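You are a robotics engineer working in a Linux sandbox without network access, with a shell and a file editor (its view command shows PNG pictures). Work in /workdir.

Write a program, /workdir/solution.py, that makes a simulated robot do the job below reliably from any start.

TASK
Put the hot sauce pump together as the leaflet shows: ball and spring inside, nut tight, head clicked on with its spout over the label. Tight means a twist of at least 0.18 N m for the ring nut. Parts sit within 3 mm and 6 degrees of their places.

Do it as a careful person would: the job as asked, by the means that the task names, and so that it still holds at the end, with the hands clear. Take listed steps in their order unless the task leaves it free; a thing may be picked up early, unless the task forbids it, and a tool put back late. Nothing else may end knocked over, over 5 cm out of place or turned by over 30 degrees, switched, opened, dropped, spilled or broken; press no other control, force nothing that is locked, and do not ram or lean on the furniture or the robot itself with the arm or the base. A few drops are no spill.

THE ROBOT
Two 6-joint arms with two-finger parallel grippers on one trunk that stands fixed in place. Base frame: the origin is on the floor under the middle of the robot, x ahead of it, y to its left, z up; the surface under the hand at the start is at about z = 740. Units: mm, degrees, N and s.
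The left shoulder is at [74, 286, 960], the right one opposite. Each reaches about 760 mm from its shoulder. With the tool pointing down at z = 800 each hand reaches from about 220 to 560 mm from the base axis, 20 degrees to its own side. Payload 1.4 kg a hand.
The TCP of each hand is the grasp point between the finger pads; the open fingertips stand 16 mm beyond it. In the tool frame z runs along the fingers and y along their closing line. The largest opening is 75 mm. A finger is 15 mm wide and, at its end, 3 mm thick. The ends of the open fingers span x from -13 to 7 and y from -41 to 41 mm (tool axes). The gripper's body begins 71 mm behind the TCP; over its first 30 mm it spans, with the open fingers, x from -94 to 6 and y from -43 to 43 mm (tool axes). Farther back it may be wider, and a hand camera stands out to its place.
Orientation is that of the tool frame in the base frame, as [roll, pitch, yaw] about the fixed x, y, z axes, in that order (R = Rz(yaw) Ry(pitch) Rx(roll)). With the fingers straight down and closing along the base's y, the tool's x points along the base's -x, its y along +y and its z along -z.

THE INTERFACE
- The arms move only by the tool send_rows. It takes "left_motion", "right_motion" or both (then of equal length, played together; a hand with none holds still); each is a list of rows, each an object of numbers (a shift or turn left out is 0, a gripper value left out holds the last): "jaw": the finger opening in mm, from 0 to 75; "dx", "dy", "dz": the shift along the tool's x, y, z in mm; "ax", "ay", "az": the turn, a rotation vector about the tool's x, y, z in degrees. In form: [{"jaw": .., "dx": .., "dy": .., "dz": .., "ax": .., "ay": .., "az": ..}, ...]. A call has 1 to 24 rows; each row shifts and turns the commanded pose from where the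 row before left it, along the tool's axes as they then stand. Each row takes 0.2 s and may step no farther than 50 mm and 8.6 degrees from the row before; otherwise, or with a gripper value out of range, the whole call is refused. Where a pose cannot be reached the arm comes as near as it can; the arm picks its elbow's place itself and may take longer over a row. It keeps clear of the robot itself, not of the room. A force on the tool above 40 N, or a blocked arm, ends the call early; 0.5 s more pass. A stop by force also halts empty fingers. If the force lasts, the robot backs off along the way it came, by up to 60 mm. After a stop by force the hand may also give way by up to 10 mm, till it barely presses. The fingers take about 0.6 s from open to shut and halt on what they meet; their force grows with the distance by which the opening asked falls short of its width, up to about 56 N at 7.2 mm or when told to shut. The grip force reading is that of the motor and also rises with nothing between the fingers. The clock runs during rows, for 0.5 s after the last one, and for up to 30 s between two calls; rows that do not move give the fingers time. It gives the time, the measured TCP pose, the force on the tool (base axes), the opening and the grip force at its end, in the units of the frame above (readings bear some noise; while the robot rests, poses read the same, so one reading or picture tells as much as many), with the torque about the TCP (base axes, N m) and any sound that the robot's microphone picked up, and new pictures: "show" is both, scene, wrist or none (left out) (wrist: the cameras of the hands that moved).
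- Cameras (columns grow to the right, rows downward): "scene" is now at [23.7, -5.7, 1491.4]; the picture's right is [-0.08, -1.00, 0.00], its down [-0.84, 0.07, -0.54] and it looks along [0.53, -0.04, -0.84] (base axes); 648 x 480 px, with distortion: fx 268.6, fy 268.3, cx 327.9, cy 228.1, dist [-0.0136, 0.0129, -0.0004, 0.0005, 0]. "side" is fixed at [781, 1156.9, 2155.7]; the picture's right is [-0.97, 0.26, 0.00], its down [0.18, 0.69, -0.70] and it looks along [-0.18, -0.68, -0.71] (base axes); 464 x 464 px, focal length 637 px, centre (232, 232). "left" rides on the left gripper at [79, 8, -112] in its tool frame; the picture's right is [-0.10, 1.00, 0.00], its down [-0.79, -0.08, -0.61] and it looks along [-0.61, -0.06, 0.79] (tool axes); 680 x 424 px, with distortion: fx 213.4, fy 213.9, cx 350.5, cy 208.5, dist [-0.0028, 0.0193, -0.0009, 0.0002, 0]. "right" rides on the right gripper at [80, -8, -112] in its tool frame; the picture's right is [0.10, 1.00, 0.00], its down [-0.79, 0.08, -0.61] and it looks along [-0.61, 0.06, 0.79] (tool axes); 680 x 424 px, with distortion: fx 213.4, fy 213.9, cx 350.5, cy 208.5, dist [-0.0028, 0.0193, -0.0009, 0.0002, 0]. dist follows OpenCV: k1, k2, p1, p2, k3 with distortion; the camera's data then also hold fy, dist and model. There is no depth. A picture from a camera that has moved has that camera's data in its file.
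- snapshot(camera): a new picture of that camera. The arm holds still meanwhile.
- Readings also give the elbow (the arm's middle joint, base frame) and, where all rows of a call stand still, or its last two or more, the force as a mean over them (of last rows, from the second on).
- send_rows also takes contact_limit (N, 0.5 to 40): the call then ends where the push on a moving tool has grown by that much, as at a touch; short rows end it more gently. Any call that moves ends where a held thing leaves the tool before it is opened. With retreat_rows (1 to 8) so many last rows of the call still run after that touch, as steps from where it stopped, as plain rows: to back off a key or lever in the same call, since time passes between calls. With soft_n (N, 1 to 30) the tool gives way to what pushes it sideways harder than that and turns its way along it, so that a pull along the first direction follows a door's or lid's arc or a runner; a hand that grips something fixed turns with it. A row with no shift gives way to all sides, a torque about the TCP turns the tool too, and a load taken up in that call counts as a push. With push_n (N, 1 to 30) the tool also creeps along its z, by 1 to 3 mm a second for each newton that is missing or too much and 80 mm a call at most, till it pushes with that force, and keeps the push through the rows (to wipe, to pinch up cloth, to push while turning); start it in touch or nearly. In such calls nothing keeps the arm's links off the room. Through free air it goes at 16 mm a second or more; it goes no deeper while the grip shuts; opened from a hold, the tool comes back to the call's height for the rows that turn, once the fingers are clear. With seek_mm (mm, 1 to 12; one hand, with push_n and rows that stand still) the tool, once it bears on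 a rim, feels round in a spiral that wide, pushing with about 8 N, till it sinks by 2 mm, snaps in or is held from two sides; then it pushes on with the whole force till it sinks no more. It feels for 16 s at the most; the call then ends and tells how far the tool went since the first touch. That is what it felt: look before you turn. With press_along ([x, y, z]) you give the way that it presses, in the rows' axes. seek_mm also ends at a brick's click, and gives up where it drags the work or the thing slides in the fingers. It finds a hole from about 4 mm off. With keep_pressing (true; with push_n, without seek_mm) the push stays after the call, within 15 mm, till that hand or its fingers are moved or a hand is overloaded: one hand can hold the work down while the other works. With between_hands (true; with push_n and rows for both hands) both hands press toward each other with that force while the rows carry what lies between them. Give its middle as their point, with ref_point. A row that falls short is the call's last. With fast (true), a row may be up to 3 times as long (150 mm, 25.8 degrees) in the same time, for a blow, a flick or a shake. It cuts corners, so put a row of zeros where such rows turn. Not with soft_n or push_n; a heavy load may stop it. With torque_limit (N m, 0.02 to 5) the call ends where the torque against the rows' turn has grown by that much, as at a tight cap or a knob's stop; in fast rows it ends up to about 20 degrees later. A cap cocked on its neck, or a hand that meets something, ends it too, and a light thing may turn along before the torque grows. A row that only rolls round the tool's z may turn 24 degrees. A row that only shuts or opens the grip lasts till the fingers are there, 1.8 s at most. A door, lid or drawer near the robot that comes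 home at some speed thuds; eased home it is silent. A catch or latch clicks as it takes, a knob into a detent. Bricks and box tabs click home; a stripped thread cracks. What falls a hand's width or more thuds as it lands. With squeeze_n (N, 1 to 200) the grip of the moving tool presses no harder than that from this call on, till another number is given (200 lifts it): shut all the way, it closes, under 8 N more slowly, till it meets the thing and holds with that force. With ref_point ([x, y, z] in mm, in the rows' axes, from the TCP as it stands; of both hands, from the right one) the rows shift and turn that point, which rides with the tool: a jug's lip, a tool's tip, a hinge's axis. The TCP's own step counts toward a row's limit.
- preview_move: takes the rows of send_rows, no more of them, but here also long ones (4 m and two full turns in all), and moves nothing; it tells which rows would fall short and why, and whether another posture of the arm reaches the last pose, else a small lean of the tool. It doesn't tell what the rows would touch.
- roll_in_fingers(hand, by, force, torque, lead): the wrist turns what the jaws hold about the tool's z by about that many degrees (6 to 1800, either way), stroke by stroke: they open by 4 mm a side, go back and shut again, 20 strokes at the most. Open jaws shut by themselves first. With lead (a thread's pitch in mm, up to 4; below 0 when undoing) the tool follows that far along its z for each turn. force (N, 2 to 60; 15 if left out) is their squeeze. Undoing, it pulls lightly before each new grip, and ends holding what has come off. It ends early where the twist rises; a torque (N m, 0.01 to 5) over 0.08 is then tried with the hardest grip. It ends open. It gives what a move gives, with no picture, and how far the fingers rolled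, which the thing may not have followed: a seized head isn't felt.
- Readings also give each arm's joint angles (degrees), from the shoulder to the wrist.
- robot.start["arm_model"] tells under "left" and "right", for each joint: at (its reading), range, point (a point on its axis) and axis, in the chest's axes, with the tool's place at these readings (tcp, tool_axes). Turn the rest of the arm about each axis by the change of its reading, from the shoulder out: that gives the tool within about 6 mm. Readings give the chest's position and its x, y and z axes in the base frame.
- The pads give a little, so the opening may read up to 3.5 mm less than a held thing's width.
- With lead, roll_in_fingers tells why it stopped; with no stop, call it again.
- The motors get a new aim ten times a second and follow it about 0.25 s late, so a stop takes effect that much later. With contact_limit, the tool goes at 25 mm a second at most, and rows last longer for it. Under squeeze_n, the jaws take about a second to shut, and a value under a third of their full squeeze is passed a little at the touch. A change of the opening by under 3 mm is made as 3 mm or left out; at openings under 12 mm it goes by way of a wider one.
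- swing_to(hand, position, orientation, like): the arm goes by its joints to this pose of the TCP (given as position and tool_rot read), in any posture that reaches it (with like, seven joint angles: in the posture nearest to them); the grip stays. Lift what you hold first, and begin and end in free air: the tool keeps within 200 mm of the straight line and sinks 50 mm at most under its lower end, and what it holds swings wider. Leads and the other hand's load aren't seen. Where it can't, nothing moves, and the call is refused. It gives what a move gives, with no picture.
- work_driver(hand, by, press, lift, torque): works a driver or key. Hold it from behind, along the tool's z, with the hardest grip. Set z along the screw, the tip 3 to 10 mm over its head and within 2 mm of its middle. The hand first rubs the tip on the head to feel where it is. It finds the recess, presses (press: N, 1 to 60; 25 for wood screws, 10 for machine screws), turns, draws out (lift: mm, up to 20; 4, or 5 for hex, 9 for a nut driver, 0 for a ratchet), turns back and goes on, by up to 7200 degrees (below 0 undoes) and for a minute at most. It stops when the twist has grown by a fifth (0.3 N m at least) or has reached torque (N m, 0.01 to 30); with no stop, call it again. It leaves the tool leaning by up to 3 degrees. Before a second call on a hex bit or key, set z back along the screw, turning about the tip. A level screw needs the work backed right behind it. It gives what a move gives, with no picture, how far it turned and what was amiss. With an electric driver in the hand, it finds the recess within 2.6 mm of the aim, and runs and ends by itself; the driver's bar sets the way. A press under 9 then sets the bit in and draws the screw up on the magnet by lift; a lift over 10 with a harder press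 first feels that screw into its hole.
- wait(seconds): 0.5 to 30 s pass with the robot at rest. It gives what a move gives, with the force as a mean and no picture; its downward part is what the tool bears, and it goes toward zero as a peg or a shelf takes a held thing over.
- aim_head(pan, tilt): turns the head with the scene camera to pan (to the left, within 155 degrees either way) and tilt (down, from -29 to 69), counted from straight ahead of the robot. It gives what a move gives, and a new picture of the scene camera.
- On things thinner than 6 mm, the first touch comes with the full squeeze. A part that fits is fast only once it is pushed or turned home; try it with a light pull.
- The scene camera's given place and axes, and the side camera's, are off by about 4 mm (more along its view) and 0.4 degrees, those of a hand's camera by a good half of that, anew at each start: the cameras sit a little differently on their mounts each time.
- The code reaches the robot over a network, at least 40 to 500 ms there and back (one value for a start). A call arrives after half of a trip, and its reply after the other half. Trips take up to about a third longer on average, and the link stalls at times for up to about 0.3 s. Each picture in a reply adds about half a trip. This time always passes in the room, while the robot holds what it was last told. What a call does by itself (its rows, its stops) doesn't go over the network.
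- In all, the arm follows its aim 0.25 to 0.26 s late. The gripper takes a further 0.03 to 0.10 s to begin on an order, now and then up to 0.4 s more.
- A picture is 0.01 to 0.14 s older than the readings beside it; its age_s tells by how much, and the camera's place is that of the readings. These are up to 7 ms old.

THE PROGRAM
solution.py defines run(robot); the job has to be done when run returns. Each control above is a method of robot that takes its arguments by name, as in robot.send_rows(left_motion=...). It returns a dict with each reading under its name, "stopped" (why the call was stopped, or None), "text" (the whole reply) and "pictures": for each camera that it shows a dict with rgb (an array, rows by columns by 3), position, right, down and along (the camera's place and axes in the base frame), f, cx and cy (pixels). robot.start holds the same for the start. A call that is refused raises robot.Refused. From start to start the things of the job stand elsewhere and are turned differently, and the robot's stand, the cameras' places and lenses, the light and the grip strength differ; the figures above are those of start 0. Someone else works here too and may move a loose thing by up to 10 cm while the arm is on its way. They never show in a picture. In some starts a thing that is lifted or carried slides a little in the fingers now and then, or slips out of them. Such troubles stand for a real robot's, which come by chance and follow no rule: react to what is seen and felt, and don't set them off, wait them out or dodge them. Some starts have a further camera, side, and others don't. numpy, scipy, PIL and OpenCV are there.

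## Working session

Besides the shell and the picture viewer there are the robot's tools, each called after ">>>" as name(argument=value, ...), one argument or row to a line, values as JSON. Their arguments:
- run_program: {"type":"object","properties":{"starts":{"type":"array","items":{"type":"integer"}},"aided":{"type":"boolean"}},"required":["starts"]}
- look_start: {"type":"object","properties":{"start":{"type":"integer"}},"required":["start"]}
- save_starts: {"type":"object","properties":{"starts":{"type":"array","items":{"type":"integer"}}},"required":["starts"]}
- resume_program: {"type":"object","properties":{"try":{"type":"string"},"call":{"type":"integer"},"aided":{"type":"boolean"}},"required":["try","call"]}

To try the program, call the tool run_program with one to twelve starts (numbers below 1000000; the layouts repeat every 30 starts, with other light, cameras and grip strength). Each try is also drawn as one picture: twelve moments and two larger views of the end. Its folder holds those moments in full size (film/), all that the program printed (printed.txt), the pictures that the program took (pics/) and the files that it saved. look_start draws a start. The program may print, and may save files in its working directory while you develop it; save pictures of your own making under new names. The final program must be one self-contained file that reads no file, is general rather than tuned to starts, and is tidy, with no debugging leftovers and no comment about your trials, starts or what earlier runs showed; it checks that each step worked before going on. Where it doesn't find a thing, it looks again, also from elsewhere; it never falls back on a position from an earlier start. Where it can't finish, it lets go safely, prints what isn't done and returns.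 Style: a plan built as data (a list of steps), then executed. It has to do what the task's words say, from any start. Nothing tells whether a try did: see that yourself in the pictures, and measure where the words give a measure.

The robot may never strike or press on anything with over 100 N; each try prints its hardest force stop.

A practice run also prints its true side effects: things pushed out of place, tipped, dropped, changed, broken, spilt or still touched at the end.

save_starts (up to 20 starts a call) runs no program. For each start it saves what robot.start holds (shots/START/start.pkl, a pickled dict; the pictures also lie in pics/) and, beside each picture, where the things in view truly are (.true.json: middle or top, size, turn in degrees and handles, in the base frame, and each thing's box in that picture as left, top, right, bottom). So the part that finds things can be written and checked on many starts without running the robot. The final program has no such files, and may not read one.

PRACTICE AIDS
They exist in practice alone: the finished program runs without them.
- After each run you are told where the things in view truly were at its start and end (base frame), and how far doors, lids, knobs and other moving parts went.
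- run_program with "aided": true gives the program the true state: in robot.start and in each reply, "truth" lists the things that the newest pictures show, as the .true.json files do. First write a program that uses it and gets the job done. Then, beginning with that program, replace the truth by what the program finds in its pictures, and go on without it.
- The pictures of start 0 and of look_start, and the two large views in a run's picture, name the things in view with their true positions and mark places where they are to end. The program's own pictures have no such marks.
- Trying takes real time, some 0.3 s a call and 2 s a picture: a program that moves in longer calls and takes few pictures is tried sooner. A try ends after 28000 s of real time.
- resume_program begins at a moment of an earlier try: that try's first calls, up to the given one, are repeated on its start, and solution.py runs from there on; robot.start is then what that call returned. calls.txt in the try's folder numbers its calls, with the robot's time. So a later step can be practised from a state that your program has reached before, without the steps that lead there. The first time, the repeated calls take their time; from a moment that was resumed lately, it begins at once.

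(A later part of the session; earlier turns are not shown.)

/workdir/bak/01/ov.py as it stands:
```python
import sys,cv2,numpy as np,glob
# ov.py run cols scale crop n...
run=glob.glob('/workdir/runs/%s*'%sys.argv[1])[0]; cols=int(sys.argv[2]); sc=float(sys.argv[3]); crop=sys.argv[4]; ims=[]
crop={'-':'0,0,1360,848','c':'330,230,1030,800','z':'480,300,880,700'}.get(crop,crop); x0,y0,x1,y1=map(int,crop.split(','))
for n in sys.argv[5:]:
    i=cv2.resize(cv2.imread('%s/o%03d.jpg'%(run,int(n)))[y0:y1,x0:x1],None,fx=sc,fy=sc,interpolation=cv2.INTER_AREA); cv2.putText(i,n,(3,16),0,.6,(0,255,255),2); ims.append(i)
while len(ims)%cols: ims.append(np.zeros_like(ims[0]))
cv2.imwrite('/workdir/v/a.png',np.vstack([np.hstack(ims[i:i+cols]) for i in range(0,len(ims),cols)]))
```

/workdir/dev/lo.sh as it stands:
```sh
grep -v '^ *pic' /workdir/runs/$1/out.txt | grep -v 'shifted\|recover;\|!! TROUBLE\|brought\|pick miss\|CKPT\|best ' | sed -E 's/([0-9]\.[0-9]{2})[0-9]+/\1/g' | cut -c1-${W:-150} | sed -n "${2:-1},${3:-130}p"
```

```bash
cd /workdir && W=200 bash dev/lo.sh 040_start117 | head -110
```

```text
===== find the parts
  [22 50s] found lid [(263 -23 739 m0.36 s0.69), (261 -26 739 m0.34 s0.69), (283 -15 740 m0.29 s0.21), (283 -15 740 m0.28 s0.20)]
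  [22 50s] found board [(458 -265 739 m0.87 s0.55), (459 -265 739 m0.87 s0.43), (463 -267 740 m0.62 s0.16), (463 -267 740 m0.62 s0.15)]
  [26 66s] found board [(459 -264 739 m0.93 s0.61), (461 -265 739 m0.93 s0.48), (463 -267 740 m0.64 s0.13), (463 -264 740 m0.64 s0.12)]
  [26 66s] found jar [(545 -34 739 m0.58 s0.60)]
  [26 66s] label vote 0.2
  [26 66s] found nut [(607 -176 740 m0.86 s0.68), (601 -177 760 m0.86 s0.57 I), (614 -176 765 m0.64 s0.37 L), (595 -163 765 m0.68 s0.21 L), (595 -183 765 m0.64 s0.22 L), (597 -184 765 m0.66 s0.18 L)]
  [30 88s] found nut [(606 -175 740 m0.89 s0.65), (604 -176 760 m0.89 s0.55 I), (595 -163 765 m0.69 s0.19 L), (599 -184 765 m0.67 s0.18 L), (595 -196 765 m0.69 s0.16 L), (584 -169 765 m0.67 s0.16 L)]
  [30 88s] found head [(439 298 740 m0.69 s0.73), (442 298 769 m0.54 s0.41 I), (439 299 739 m0.45 s0.41), (442 297 769 m0.43 s0.22 I), (442 300 769 m0.39 s0.23 I), (441 299 769 m0.38 s0.23 I)]
  [30 88s] found collar [(406 75 740 m0.70 s0.71), (409 74 751 m0.67 s0.41 L), (397 77 751 m0.67 s0.41 L), (401 66 752 m0.63 s0.41 L), (399 83 751 m0.63 s0.38 L)]
  [30 88s] found barrel [(320 -273 739 m0.47 s0.72), (415 -402 740 m0.68 s0.16), (176 -2 754 m0.38 s0.21 L), (227 89 754 m0.41 s0.18 L), (496 -426 740 m0.62 s0.11), (250 492 740 m0.32 s0.14), (527 -48
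  [30 88s] found plunger [(415 -401 739 m0.47 s0.66), (412 -392 753 m0.47 s0.28 L), (484 -409 753 m0.54 s0.23 L), (516 -460 753 m0.53 s0.18 L), (493 -423 740 m0.41 s0.21), (415 -418 753 m0.47 s0.17 L)
  [30 88s] found spring [(494 -426 739 m0.65 s0.45), (491 -417 751 m0.68 s0.42 L), (507 -453 751 m0.68 s0.36 L), (521 -435 751 m0.60 s0.31 L), (450 -416 751 m0.60 s0.28 L)]
  [34 126s] found spring [(496 -427 739 m0.66 s0.51), (520 -431 751 m0.61 s0.32 L), (482 -421 751 m0.66 s0.30 L), (481 -422 751 m0.61 s0.31 L), (512 -448 751 m0.66 s0.27 L)]
  [34 126s] found ball [(506 -328 754 m0.55 s0.73), (220 540 740 m0.39 s0.19)]
  TRUTH lid [265, -24] z[740, 770] yaw163.0 tilt0
     | board [469, -259] z[740, 784] yaw-109.0 tilt0
     | jar [552, -27] z[740, 853] yaw48.0 tilt0
     | leaflet [805, -4] z[740, 1005] yaw-86.0 tilt0
     | nut [613, -169] z[740, 761] yaw68.0 tilt0
     | head [418, 336] z[740, 769] yaw-148.0 tilt0
     | collar [412, 77] z[740, 754] yaw-157.0 tilt0
     | barrel [331, -269] z[740, 844] yaw-152.0 tilt0
     | plunger [428, -395] z[740, 821] yaw26.0 tilt0
     | spring [507, -419] z[740, 780] yaw-133.0 tilt0
     | ball [513, -320] z[754, 768] yaw39.0 tilt0 cpu 49
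  FOUND lid [259. -26.] | board [ 456. -265.] | jar [552. -28.] | leaflet [694. -21.] | nut [ 606. -177.] | head [440. 298.] | collar [406.  76.] | barrel [ 320. -274.] | plunger [ 415. -401.] | sprin
===== bring the jar within reach
  [34 126s] jar path [[551.68, -27.89], [311.68, -57.89]] ['lid', 'collar']
  [34 126s] relay lid left 15.66 [340. 180.] 0.0
  [49 177s] grip 40.7 57.4
   after pick lid [265, -21] z[769, 801] yaw163.0 tilt1
  [55 195s] set down [ 1.56 -0.79  1.47 -0.36 -0.21  0.02]
   after set_down lid [343, 182] z[740, 770] yaw151.0 tilt0
  [58 201s] jar path [[552.07, -31.50], [312.07, -61.50]] []
  [58 201s] drag right 8.99 [-35.46  73.5  109.38] 14.99 [312.07 -61.5 ]
  [68 229s] grip 3.9 58.5
  [69 232s] dragged [-22.53  -3.74  -0.78  -2.11   3.8    0.17] [0. 0. 0.] [9.6, 1.2, 0.1]
  [70 235s] dragged [-2.11 -2.86 -0.8  -0.69 -0.3  -1.31] [-22.53  -3.74  -0.78] [12.4, 1.8, 1.1]
  [71 238s] dragged [-1.15 -1.25 -1.07 -0.56 -0.62 -1.24] [-24.64  -6.59  -1.59] [11.6, 2.0, 0.8]
  [72 240s] dragged [-0.58 -0.72 -1.23 -0.52 -0.86 -1.25] [-25.79  -7.84  -2.65] [11.9, 2.1, 1.3]
  [73 243s] dragged [-0.15 -0.28 -1.96 -0.38 -0.77 -0.84] [-26.37  -8.56  -3.88] [11.5, 1.0, 0.4]
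  [74 246s] dragged [-1.76 -0.52 -2.5  -0.52 -1.08 -1.59] [-26.52  -8.84  -5.85] [10.4, 2.8, 2.4]
   after drag_jar jar [323, -60] z[740, 853] yaw51.0 tilt0
  [78 255s] jar path [[318.02, -62.71], [318.02, -62.71]] []
  TRUTH jar [323, -60] z[740, 853] yaw51.0 tilt0 cpu 6
===== put the lid on the jar
  [78 255s] fit lid left 18.68 0.0
  [89 286s] grip 41.0 58.1
   after pick lid [342, 182] z[771, 801] yaw151.0 tilt0
  [99 320s] confirm lid True 0.60 [ 0.84 -1.1   2.3  -0.31  0.46 -0.05]
  TRUTH lid [323, -60] z[845, 875] yaw-130.0 tilt0 | jar [323, -60] z[740, 853] yaw51.0 tilt0 cpu 3
===== put the barrel into the lid
  [99 320s] fit barrel right 17.05 9.99
  [109 347s] grip 37.3 35.0
   after pick barrel [328, -269] z[772, 876] yaw-152.0 tilt1
  [125 405s] confirm barrel True 0.76 [ 0.5   0.69  1.81  0.66 -0.37  0.01]
  TRUTH barrel [323, -61] z[774, 878] yaw-117.0 tilt0 | jar [323, -60] z[740, 853] yaw51.0 tilt0 cpu 6
===== drop the ball into the barrel
  [125 405s] fit ball right 17.39 0.0
  [133 428s] grip 12.6 19.1
   after pick ball [513, -321] z[785, 800] yaw39.0 tilt2
  [145 466s] inside ball 0.64 75.01
  [145 466s] confirm ball True None [ 0.02  0.31 -0.    0.05 -0.03  0.33]
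  TRUTH ball [323, -59] z[784, 802] yaw15.0 tilt88 | jar [323, -60] z[740, 853] yaw51.0 tilt0 cpu 3
===== put the spring into the barrel
  [145 466s] fit spring right 15.91 9.99
  [154 492s] grip 23.0 27.6
   after pick spring [503, -419] z[771, 811] yaw-132.0 tilt1
  [168 535s] inside spring 0.76 78.21
  [168 535s] confirm spring True None [-0.8  -0.78 -0.    0.02  0.01  0.51]
  TRUTH spring [323, -60] z[805, 845] yaw-80.0 tilt0 | jar [323, -60] z[740, 853] yaw51.0 tilt0 cpu 4
===== put the plunger into the barrel
  [168 535s] fit plunger right 15.12 10.0
  [177 561s] grip 12.9 39.2
   after pick plunger [428, -395] z[775, 856] yaw26.0 tilt0
  [192 613s] confirm plunger True 0.49 [ 0.47 -0.06 -0.94  0.29  0.21 -0.11]
  TRUTH plunger [322, -61] z[845, 926] yaw87.0 tilt0 | jar [323, -60] z[740, 853] yaw51.0 tilt0 cpu 5
===== set the ring nut on the neck
  [192 613s] fit nut right 22.01 20.00
  [200 635s] grip 48.9 39.3
   after pick nut [612, -170] z[772, 794] yaw68.0 tilt0
  [213 679s] confirm nut True 0.33 [ 0.49  0.78  0.   -0.   -0.    0.  ]
  TRUTH nut [323, -59] z[870, 891] yaw100.0 tilt0 | jar [323, -60] z[740, 853] yaw51.0 tilt0 | plunger [322, -60] z[845, 926] yaw87.0 tilt0 cpu 4
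===== tighten the ring nut
  [221 714s] rolled 200.0 23.34 
  [232 762s] rolled 200.0 21.67 
tighten the ring nut: the lid is not where it was
  [252 817s] found lid [(321 -62 845 m0.45 s0.37), (356 -92 845 m0.43 s0.27), (346 -51 845 m0.47 s0.18), (355 -72 845 m0.45 s0.16)]
  [261 848s] found lid [(331 -63 845 m0.53 s0.29), (349 -72 845 m0.48 s0.25), (349 -57 845 m0.45 s0.14), (340 -78 845 m0.42 s0.11)]
  [279 909s] found lid [(323 -58 845 m0.49 s0.29), (349 -72 845 m0.46 s0.24), (346 -54 845 m0.45 s0.13), (358 -69 845 m0.41 s0.08)]
  [288 940s] found lid [(323 -56 845 m0.53 s0.30), (349 -72 845 m0.49 s0.20), (349 -60 845 m0.44 s0.12), (343 -75 845 m0.40 s0.11)]
  [288 940s] label vote 0.38
  [298 1024s] rolled 200.0 20.00 
  [308 1084s] rolled 200.0 18.34 
tighten the ring nut: the lid is not where it was
  [327 1135s] found lid [(332 -58 845 m0.63 s0.47), (318 -66 844 m0.58 s0.36), (344 -49 844 m0.59 s0.32), (319 -48 845 m0.52 s0.10)]
  [336 1164s] found lid [(331 -57 845 m0.62 s0.46), (344 -49 844 m0.60 s0.33), (311 -74 844 m0.54 s0.29), (325 -45 845 m0.52 s0.11)]
  [344 1204s] label vote 0.06
  [352 1253s] rolled 200.0 16.67 
tighten the ring nut: the lid is not where it was
  [368 1302s] found lid [(336 -58 845 m0.67 s0.53), (356 -76 844 m0.63 s0.39), (346 -57 845 m0.55 s0.09), (355 -75 845 m0.50 s0.08)]
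  [377 1332s] found lid [(335 -58 845 m0.66 s0.53), (354 -78 844 m0.62 s0.40), (346 -60 845 m0.56 s0.09), (358 -75 845 m0.51 s0.09)]
  [377 1332s] label vote 0.12
   STOPPED roll_in_fingers the arm has no room for the strokes
  [387 1407s] rolled 173.0 15.23 
tighten the ring nut: the lid is not where it was
  [409 1479s] found lid [(339 -48 845 m0.55 s0.57), (320 -32 844 m0.48 s0.34), (331 -72 845 m0.46 s0.26), (361 -57 845 m0.45 s0.13)]
  [417 1510s] label vote 0.11
   STOPPED roll_in_fingers the grip shut on nothing
```

```bash
cd /workdir && awk '/===== tighten/,/found lid/' runs/040_start106/out.txt | cut -c1-260; awk '/===== tighten/,/found lid/' runs/040_start117/out.txt | cut -c1-260; cat src/g_rig.py
```

```text
===== tighten the ring nut
    pic 134 l lid 0.94 head 0.82
    pic 135 l lid 0.92 head 0.83
    pic 136 l lid 0.94 head 0.85
  [271 984s] rolled 200.0 23.335328940422944 
    pic 137 l lid 0.98 head 0.83
    pic 138 l lid 0.72 head 0.83
  [277 1018s] rolled 200.0 21.668662273756276 
    pic 139 l lid 0.97 head 0.86
    pic 140 l lid 0.85 head 0.84
  [283 1061s] rolled 200.0 20.001995607089608 
    pic 141 l lid 0.98 head 0.84
    pic 142 l lid 0.77 head 0.84
  [289 1093s] rolled 200.0 18.33532894042294 
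    pic 143 l lid 0.97 head 0.86
    pic 144 l lid 0.79 head 0.84
  [295 1135s] rolled 200.0 16.668662273756272 
    pic 145 l lid 0.00 head 0.84
    pic 146 l lid 0.00 head 0.85
    pic 147 l lid 0.00 head 0.82
    pic 148 l lid 0.41 head 0.82
    pic 149 l lid 0.36 head 0.84
  [305 1193s] rolled 200.0 15.001995607089606 
    pic 150 l lid 0.32 head 0.85
    pic 151 l lid 0.27 head 0.85
    pic 152 l lid 0.24 head 0.81
    pic 153 l lid 0.22 head 0.82
    pic 154 l lid 0.17
  !! TROUBLE the lid is not where it was @ give_lost < expect < tighten < carry_out < carry_out
tighten the ring nut: the lid is not where it was
  recover; truth: lid [314, 50] z[853, 883] yaw160.0 tilt0 | jar [314, 46] z[740, 853] yaw-126.0 tilt0 | nut [314, 50] z[869, 890] yaw116.0 tilt0 | head [498, 198] z[740, 769] yaw86.0 tilt0 | collar [378, -101] z[740, 754] yaw77.0 tilt0 | barrel [314, 51] z[78
    pic 155 l 
    pic 156 l 
    pic 157 l 
    pic 158 l collar 0.56
    pic 159 r collar 0.84
    pic 160 r 
  [322 1246s] found lid [(315 51 845 m0.46 s0.42), (334 69 844 m0.45 s0.19), (319 33 844 m0.42 s0.19), (340 66 844 m0.53 s0.11)]
===== tighten the ring nut
    pic 111 r lid 0.66 board 0.64 collar 0.54
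    pic 112 r lid 0.60 board 0.65 collar 0.39
  [221 714s] rolled 200.0 23.34125754779446 
    pic 113 r lid 0.00 board 0.53
    pic 114 r lid 0.36 board 0.63 collar 0.20
    pic 115 r lid 0.33 board 0.65 collar 0.21
    pic 116 r lid 0.34 board 0.63 collar 0.47
      shifted board 0.20->0.63 [-0.08 -5.72 -1.8   0.62  0.25  0.08]
    pic 117 r lid 0.58 board 0.63 collar 0.46
    pic 118 r lid 0.33 collar 0.20
  [232 762s] rolled 200.0 21.67459088112779 
    pic 119 r lid 0.33 board 0.56 collar 0.07
    pic 120 r lid 0.31 board 0.62 collar 0.04
    pic 121 r lid 0.26 board 0.61 collar 0.26
    pic 122 r lid 0.26 board 0.63 collar 0.24
    pic 123 r lid 0.27 board 0.63
  !! TROUBLE the lid is not where it was @ give_lost < expect < tighten < carry_out < carry_out
tighten the ring nut: the lid is not where it was
  recover; truth: lid [333, -57] z[845, 889] yaw-140.0 tilt6 | jar [323, -60] z[740, 853] yaw51.0 tilt0 | nut [331, -57] z[871, 898] yaw72.0 tilt6 | head [418, 336] z[740, 769] yaw-148.0 tilt0 | collar [412, 77] z[740, 754] yaw-157.0 tilt0 | barrel [335, -55] 
    pic 124 r 
    pic 125 l collar 0.77
    pic 126 l 
    pic 127 r 
    pic 128 r 
    pic 129 r 
  [252 817s] found lid [(321 -62 845 m0.45 s0.37), (356 -92 845 m0.43 s0.27), (346 -51 845 m0.47 s0.18), (355 -72 845 m0.45 s0.16)]
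# --------------------------------------------------------------------------- moving the arms
# Postures are true joint angles; the motors are told them less the joint offsets known so far.
# The joints stick, so moves that must end accurately carry a fading shake that frees them.

STIFFNESS = np.array([1.4, 1.4, 1.4, 0.175, 0.175, 0.175])     # N m a degree
SHAKE = np.array([0.6, 1.5, -1.5, 1.4, 1.1, 2.2])
ROW_NAMES = ("dx", "dy", "dz", "ax", "ay", "az")
ROWS_A_CALL = 24
OPEN = 75.0


class Trouble(Exception):
    """A step did not go as it should."""


def between(a, b, share):
    return nudged(a, share * gap(b, a))


class Rig:
    def __init__(self, robot, world):
        self.robot, self.world = robot, world
        self.reply, self.aim, self.goal, self.trim = None, {}, {}, {hand: np.zeros(6) for hand in HANDS}
        self.sounds = ""
        self.take(robot.start)
        for hand in HANDS:
            self.lose_aim(hand)

    def take(self, reply, shaken=None):
        self.reply = reply
        self.sounds += reply.get("text", "").partition("heard:")[2].partition("\n")[0]
        for hand in HANDS:
            self.world.arm_moved(hand, np.delete(np.array(reply[hand + "_joint angles"], float), 2), hand == shaken)
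        return reply

    def width(self, hand):
        return self.reply[hand + "_width"]

    def target(self, hand):
        """The tool pose that the arm was last sent to."""
        return tool_pose(hand, self.goal[hand])

    def read_pose(self, hand):
        axes = Rotation.from_euler("xyz", self.reply[hand + "_tool_rot"], degrees=True).as_matrix()
        return frame(self.reply[hand + "_position"], axes)

    def lose_aim(self, hand):
        """After a move that the robot ended by itself, carry on from where the arm stands."""
        self.aim[hand] = tool_pose(hand, self.world.joints[hand])
        self.goal[hand] = self.world.posture(hand)

    def motor_angles(self, hand, postures):
        return np.clip(postures - self.world.error[hand][:6] + self.trim[hand], JOINT_LOW + 0.5, JOINT_HIGH - 0.5)

    def play(self, hand, postures, extra=0.0, jaw=None, shaken=False, **options):
        """Send one row for each posture, with extra degrees on top of each."""
        postures = np.array(postures)
        rows = []
        for pose in tool_pose(hand, self.motor_angles(hand, postures) + extra):
            step = inverse(self.aim[hand]) @ pose
            count = math.ceil(max(norm(step[:3, 3]) / 48, norm(turn_of(step)) / 8.3, 0.1))
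            for share in np.arange(count):
                part = inverse(between(np.eye(4), step, share / count)) @ between(np.eye(4), step, (share + 1) / count)
                rows.append(dict(zip(ROW_NAMES, map(float, np.r_[part[:3, 3], turn_of(part)]))))
            self.aim[hand] = pose
        self.goal[hand] = postures[-1]
        if jaw is not None:
            rows[0]["jaw"] = float(jaw)
        show = options.pop("show", "none")
        for first in range(0, len(rows), ROWS_A_CALL):
            last = first + ROWS_A_CALL >= len(rows)
            reply = self.robot.send_rows(**{hand + "_motion": rows[first:first + ROWS_A_CALL]}, **options,
                                         show=show if last else "none")
            self.take(reply, hand if shaken else None)
            if reply["stopped"]:
                self.lose_aim(hand)
                raise Trouble(f"the {hand} arm stopped: {reply['stopped']}")
        return reply

    def hold(self, hand, count=1, **options):
        """Rows that leave the aim where it is."""
        row = {"dz": 0.0} if "jaw" not in options else {"jaw": float(options.pop("jaw"))}
        return self.take(self.robot.send_rows(**{hand + "_motion": [row] * count}, **options))

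    def set_jaw(self, hand, opening, **options):
        self.hold(hand, 3, jaw=np.clip(opening, 0, OPEN), **options)

    def anchor(self, hand):
        """Tell the robot the aim outright, so that later rows start from a known pose."""
        angles = self.motor_angles(hand, self.goal[hand])
        pose = tool_pose(hand, angles)
        try:
            self.take(self.robot.swing_to(
                hand=hand, position=pose[:3, 3].tolist(), like=np.insert(angles, 2, 0.0).tolist(),
                orientation=Rotation.from_matrix(pose[:3, :3]).as_euler("xyz", degrees=True).tolist()))
            self.aim[hand] = pose
        except self.robot.Refused:
            pass

    def line_to(self, hand, pose, pace):
        """Postures along the straight line from the present goal to a tool pose."""
        start = self.target(hand)
        step = gap(pose, start)
        count = math.ceil(max(norm(step[:3]) / pace, norm(step[3:]) / (pace / 4), 0.1))
        postures = posture_for(hand, np.array([nudged(start, step * (i + 1) / count) for i in range(count)]))
        if room_in_joints(postures).min() < -2:
            raise Trouble(f"the {hand} arm cannot reach that far")
        return postures

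    def ease(self, hand, pose, pace=6.0, shake=1.0, fade=14, force=(0, 0, 0), **options):
        """Go straight to a pose, exerting the force, under a shake that then fades out."""
        postures = self.line_to(hand, pose, pace)
        postures = np.r_[postures, np.tile(postures[-1], (fade + 1, 1))]
        left = np.arange(len(postures))[::-1]
        beat = np.where((left[:, None] + np.array([1, 0, 0, 0, 1, 1])) // 2 % 2, 1, -1)
        size = SHAKE + (0, max(0.0, math.sin(math.radians(postures[-1, 1])) - 0.4), 0, 0, 0, 0)
        extra = shake * size * beat * np.minimum(left / fade, 1)[:, None] ** 0.8
        return self.play(hand, postures, extra + self.yielding(hand, postures[-1], force), shaken=True, **options)

    def feel_down(self, hand):
        """Let the robot feel for the hole under what the hand holds."""
        down = -self.world.pose(hand)[2, :3]
        self.hold(hand, 3, push_n=8, seek_mm=5, press_along=down.tolist())
        self.lose_aim(hand)
        self.anchor(hand)

    def learn_sag(self, hand):
        """After an eased move in free air: aim off by part of what the joints still fall short."""
        short = self.goal[hand] - self.world.joints[hand] - self.world.error[hand][:6]
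        step = np.clip(short, -1.5, 1.5) * (0.3 + 0.5 * short ** 2 / (short ** 2 + 0.3))
        self.trim[hand] = np.clip(self.trim[hand] + step, -2.5, 2.5)

    def yielding(self, hand, posture, force):
        """Degrees by which to aim beyond a posture so that the TCP exerts this force."""
        tcp = tool_pose(hand, posture)[:3, 3]
        torques = [joint_sign(hand, i) * axes[:, JOINT_AXIS[i]] @ np.cross(tcp - place, force) / 1000
                   for i, (place, axes) in enumerate(joint_frames(hand, posture))]
        return torques / STIFFNESS
```

```bash
cd /workdir && python dev/ov.py 040:106 3 0.45 - 142 143 144 145 146 148 && cp v/a.png v/b.png; python dev/ov.py 040:117 3 0.45 - 111 112 113 114 117 119; cat dev/ov.py | head -20
```

```text
import sys,cv2,numpy as np,glob
# ov.py run cols scale crop n...
run='/workdir/runs/%s_start%s'%tuple(sys.argv[1].split(':')); cols=int(sys.argv[2]); sc=float(sys.argv[3]); crop=sys.argv[4]; ims=[]
crop={'-':'0,0,1360,848','c':'330,230,1030,800','z':'480,300,880,700'}.get(crop,crop); x0,y0,x1,y1=map(int,crop.split(','))
for n in sys.argv[5:]:
    i=cv2.resize(cv2.imread('%s/o%03d.jpg'%(run,int(n)))[y0:y1,x0:x1],None,fx=sc,fy=sc,interpolation=cv2.INTER_AREA); cv2.putText(i,n,(3,16),0,.6,(0,255,255),2); ims.append(i)
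while len(ims)%cols: ims.append(np.zeros_like(ims[0]))
cv2.imwrite('/workdir/v/a.png',np.vstack([np.hstack(ims[i:i+cols]) for i in range(0,len(ims),cols)]))
```

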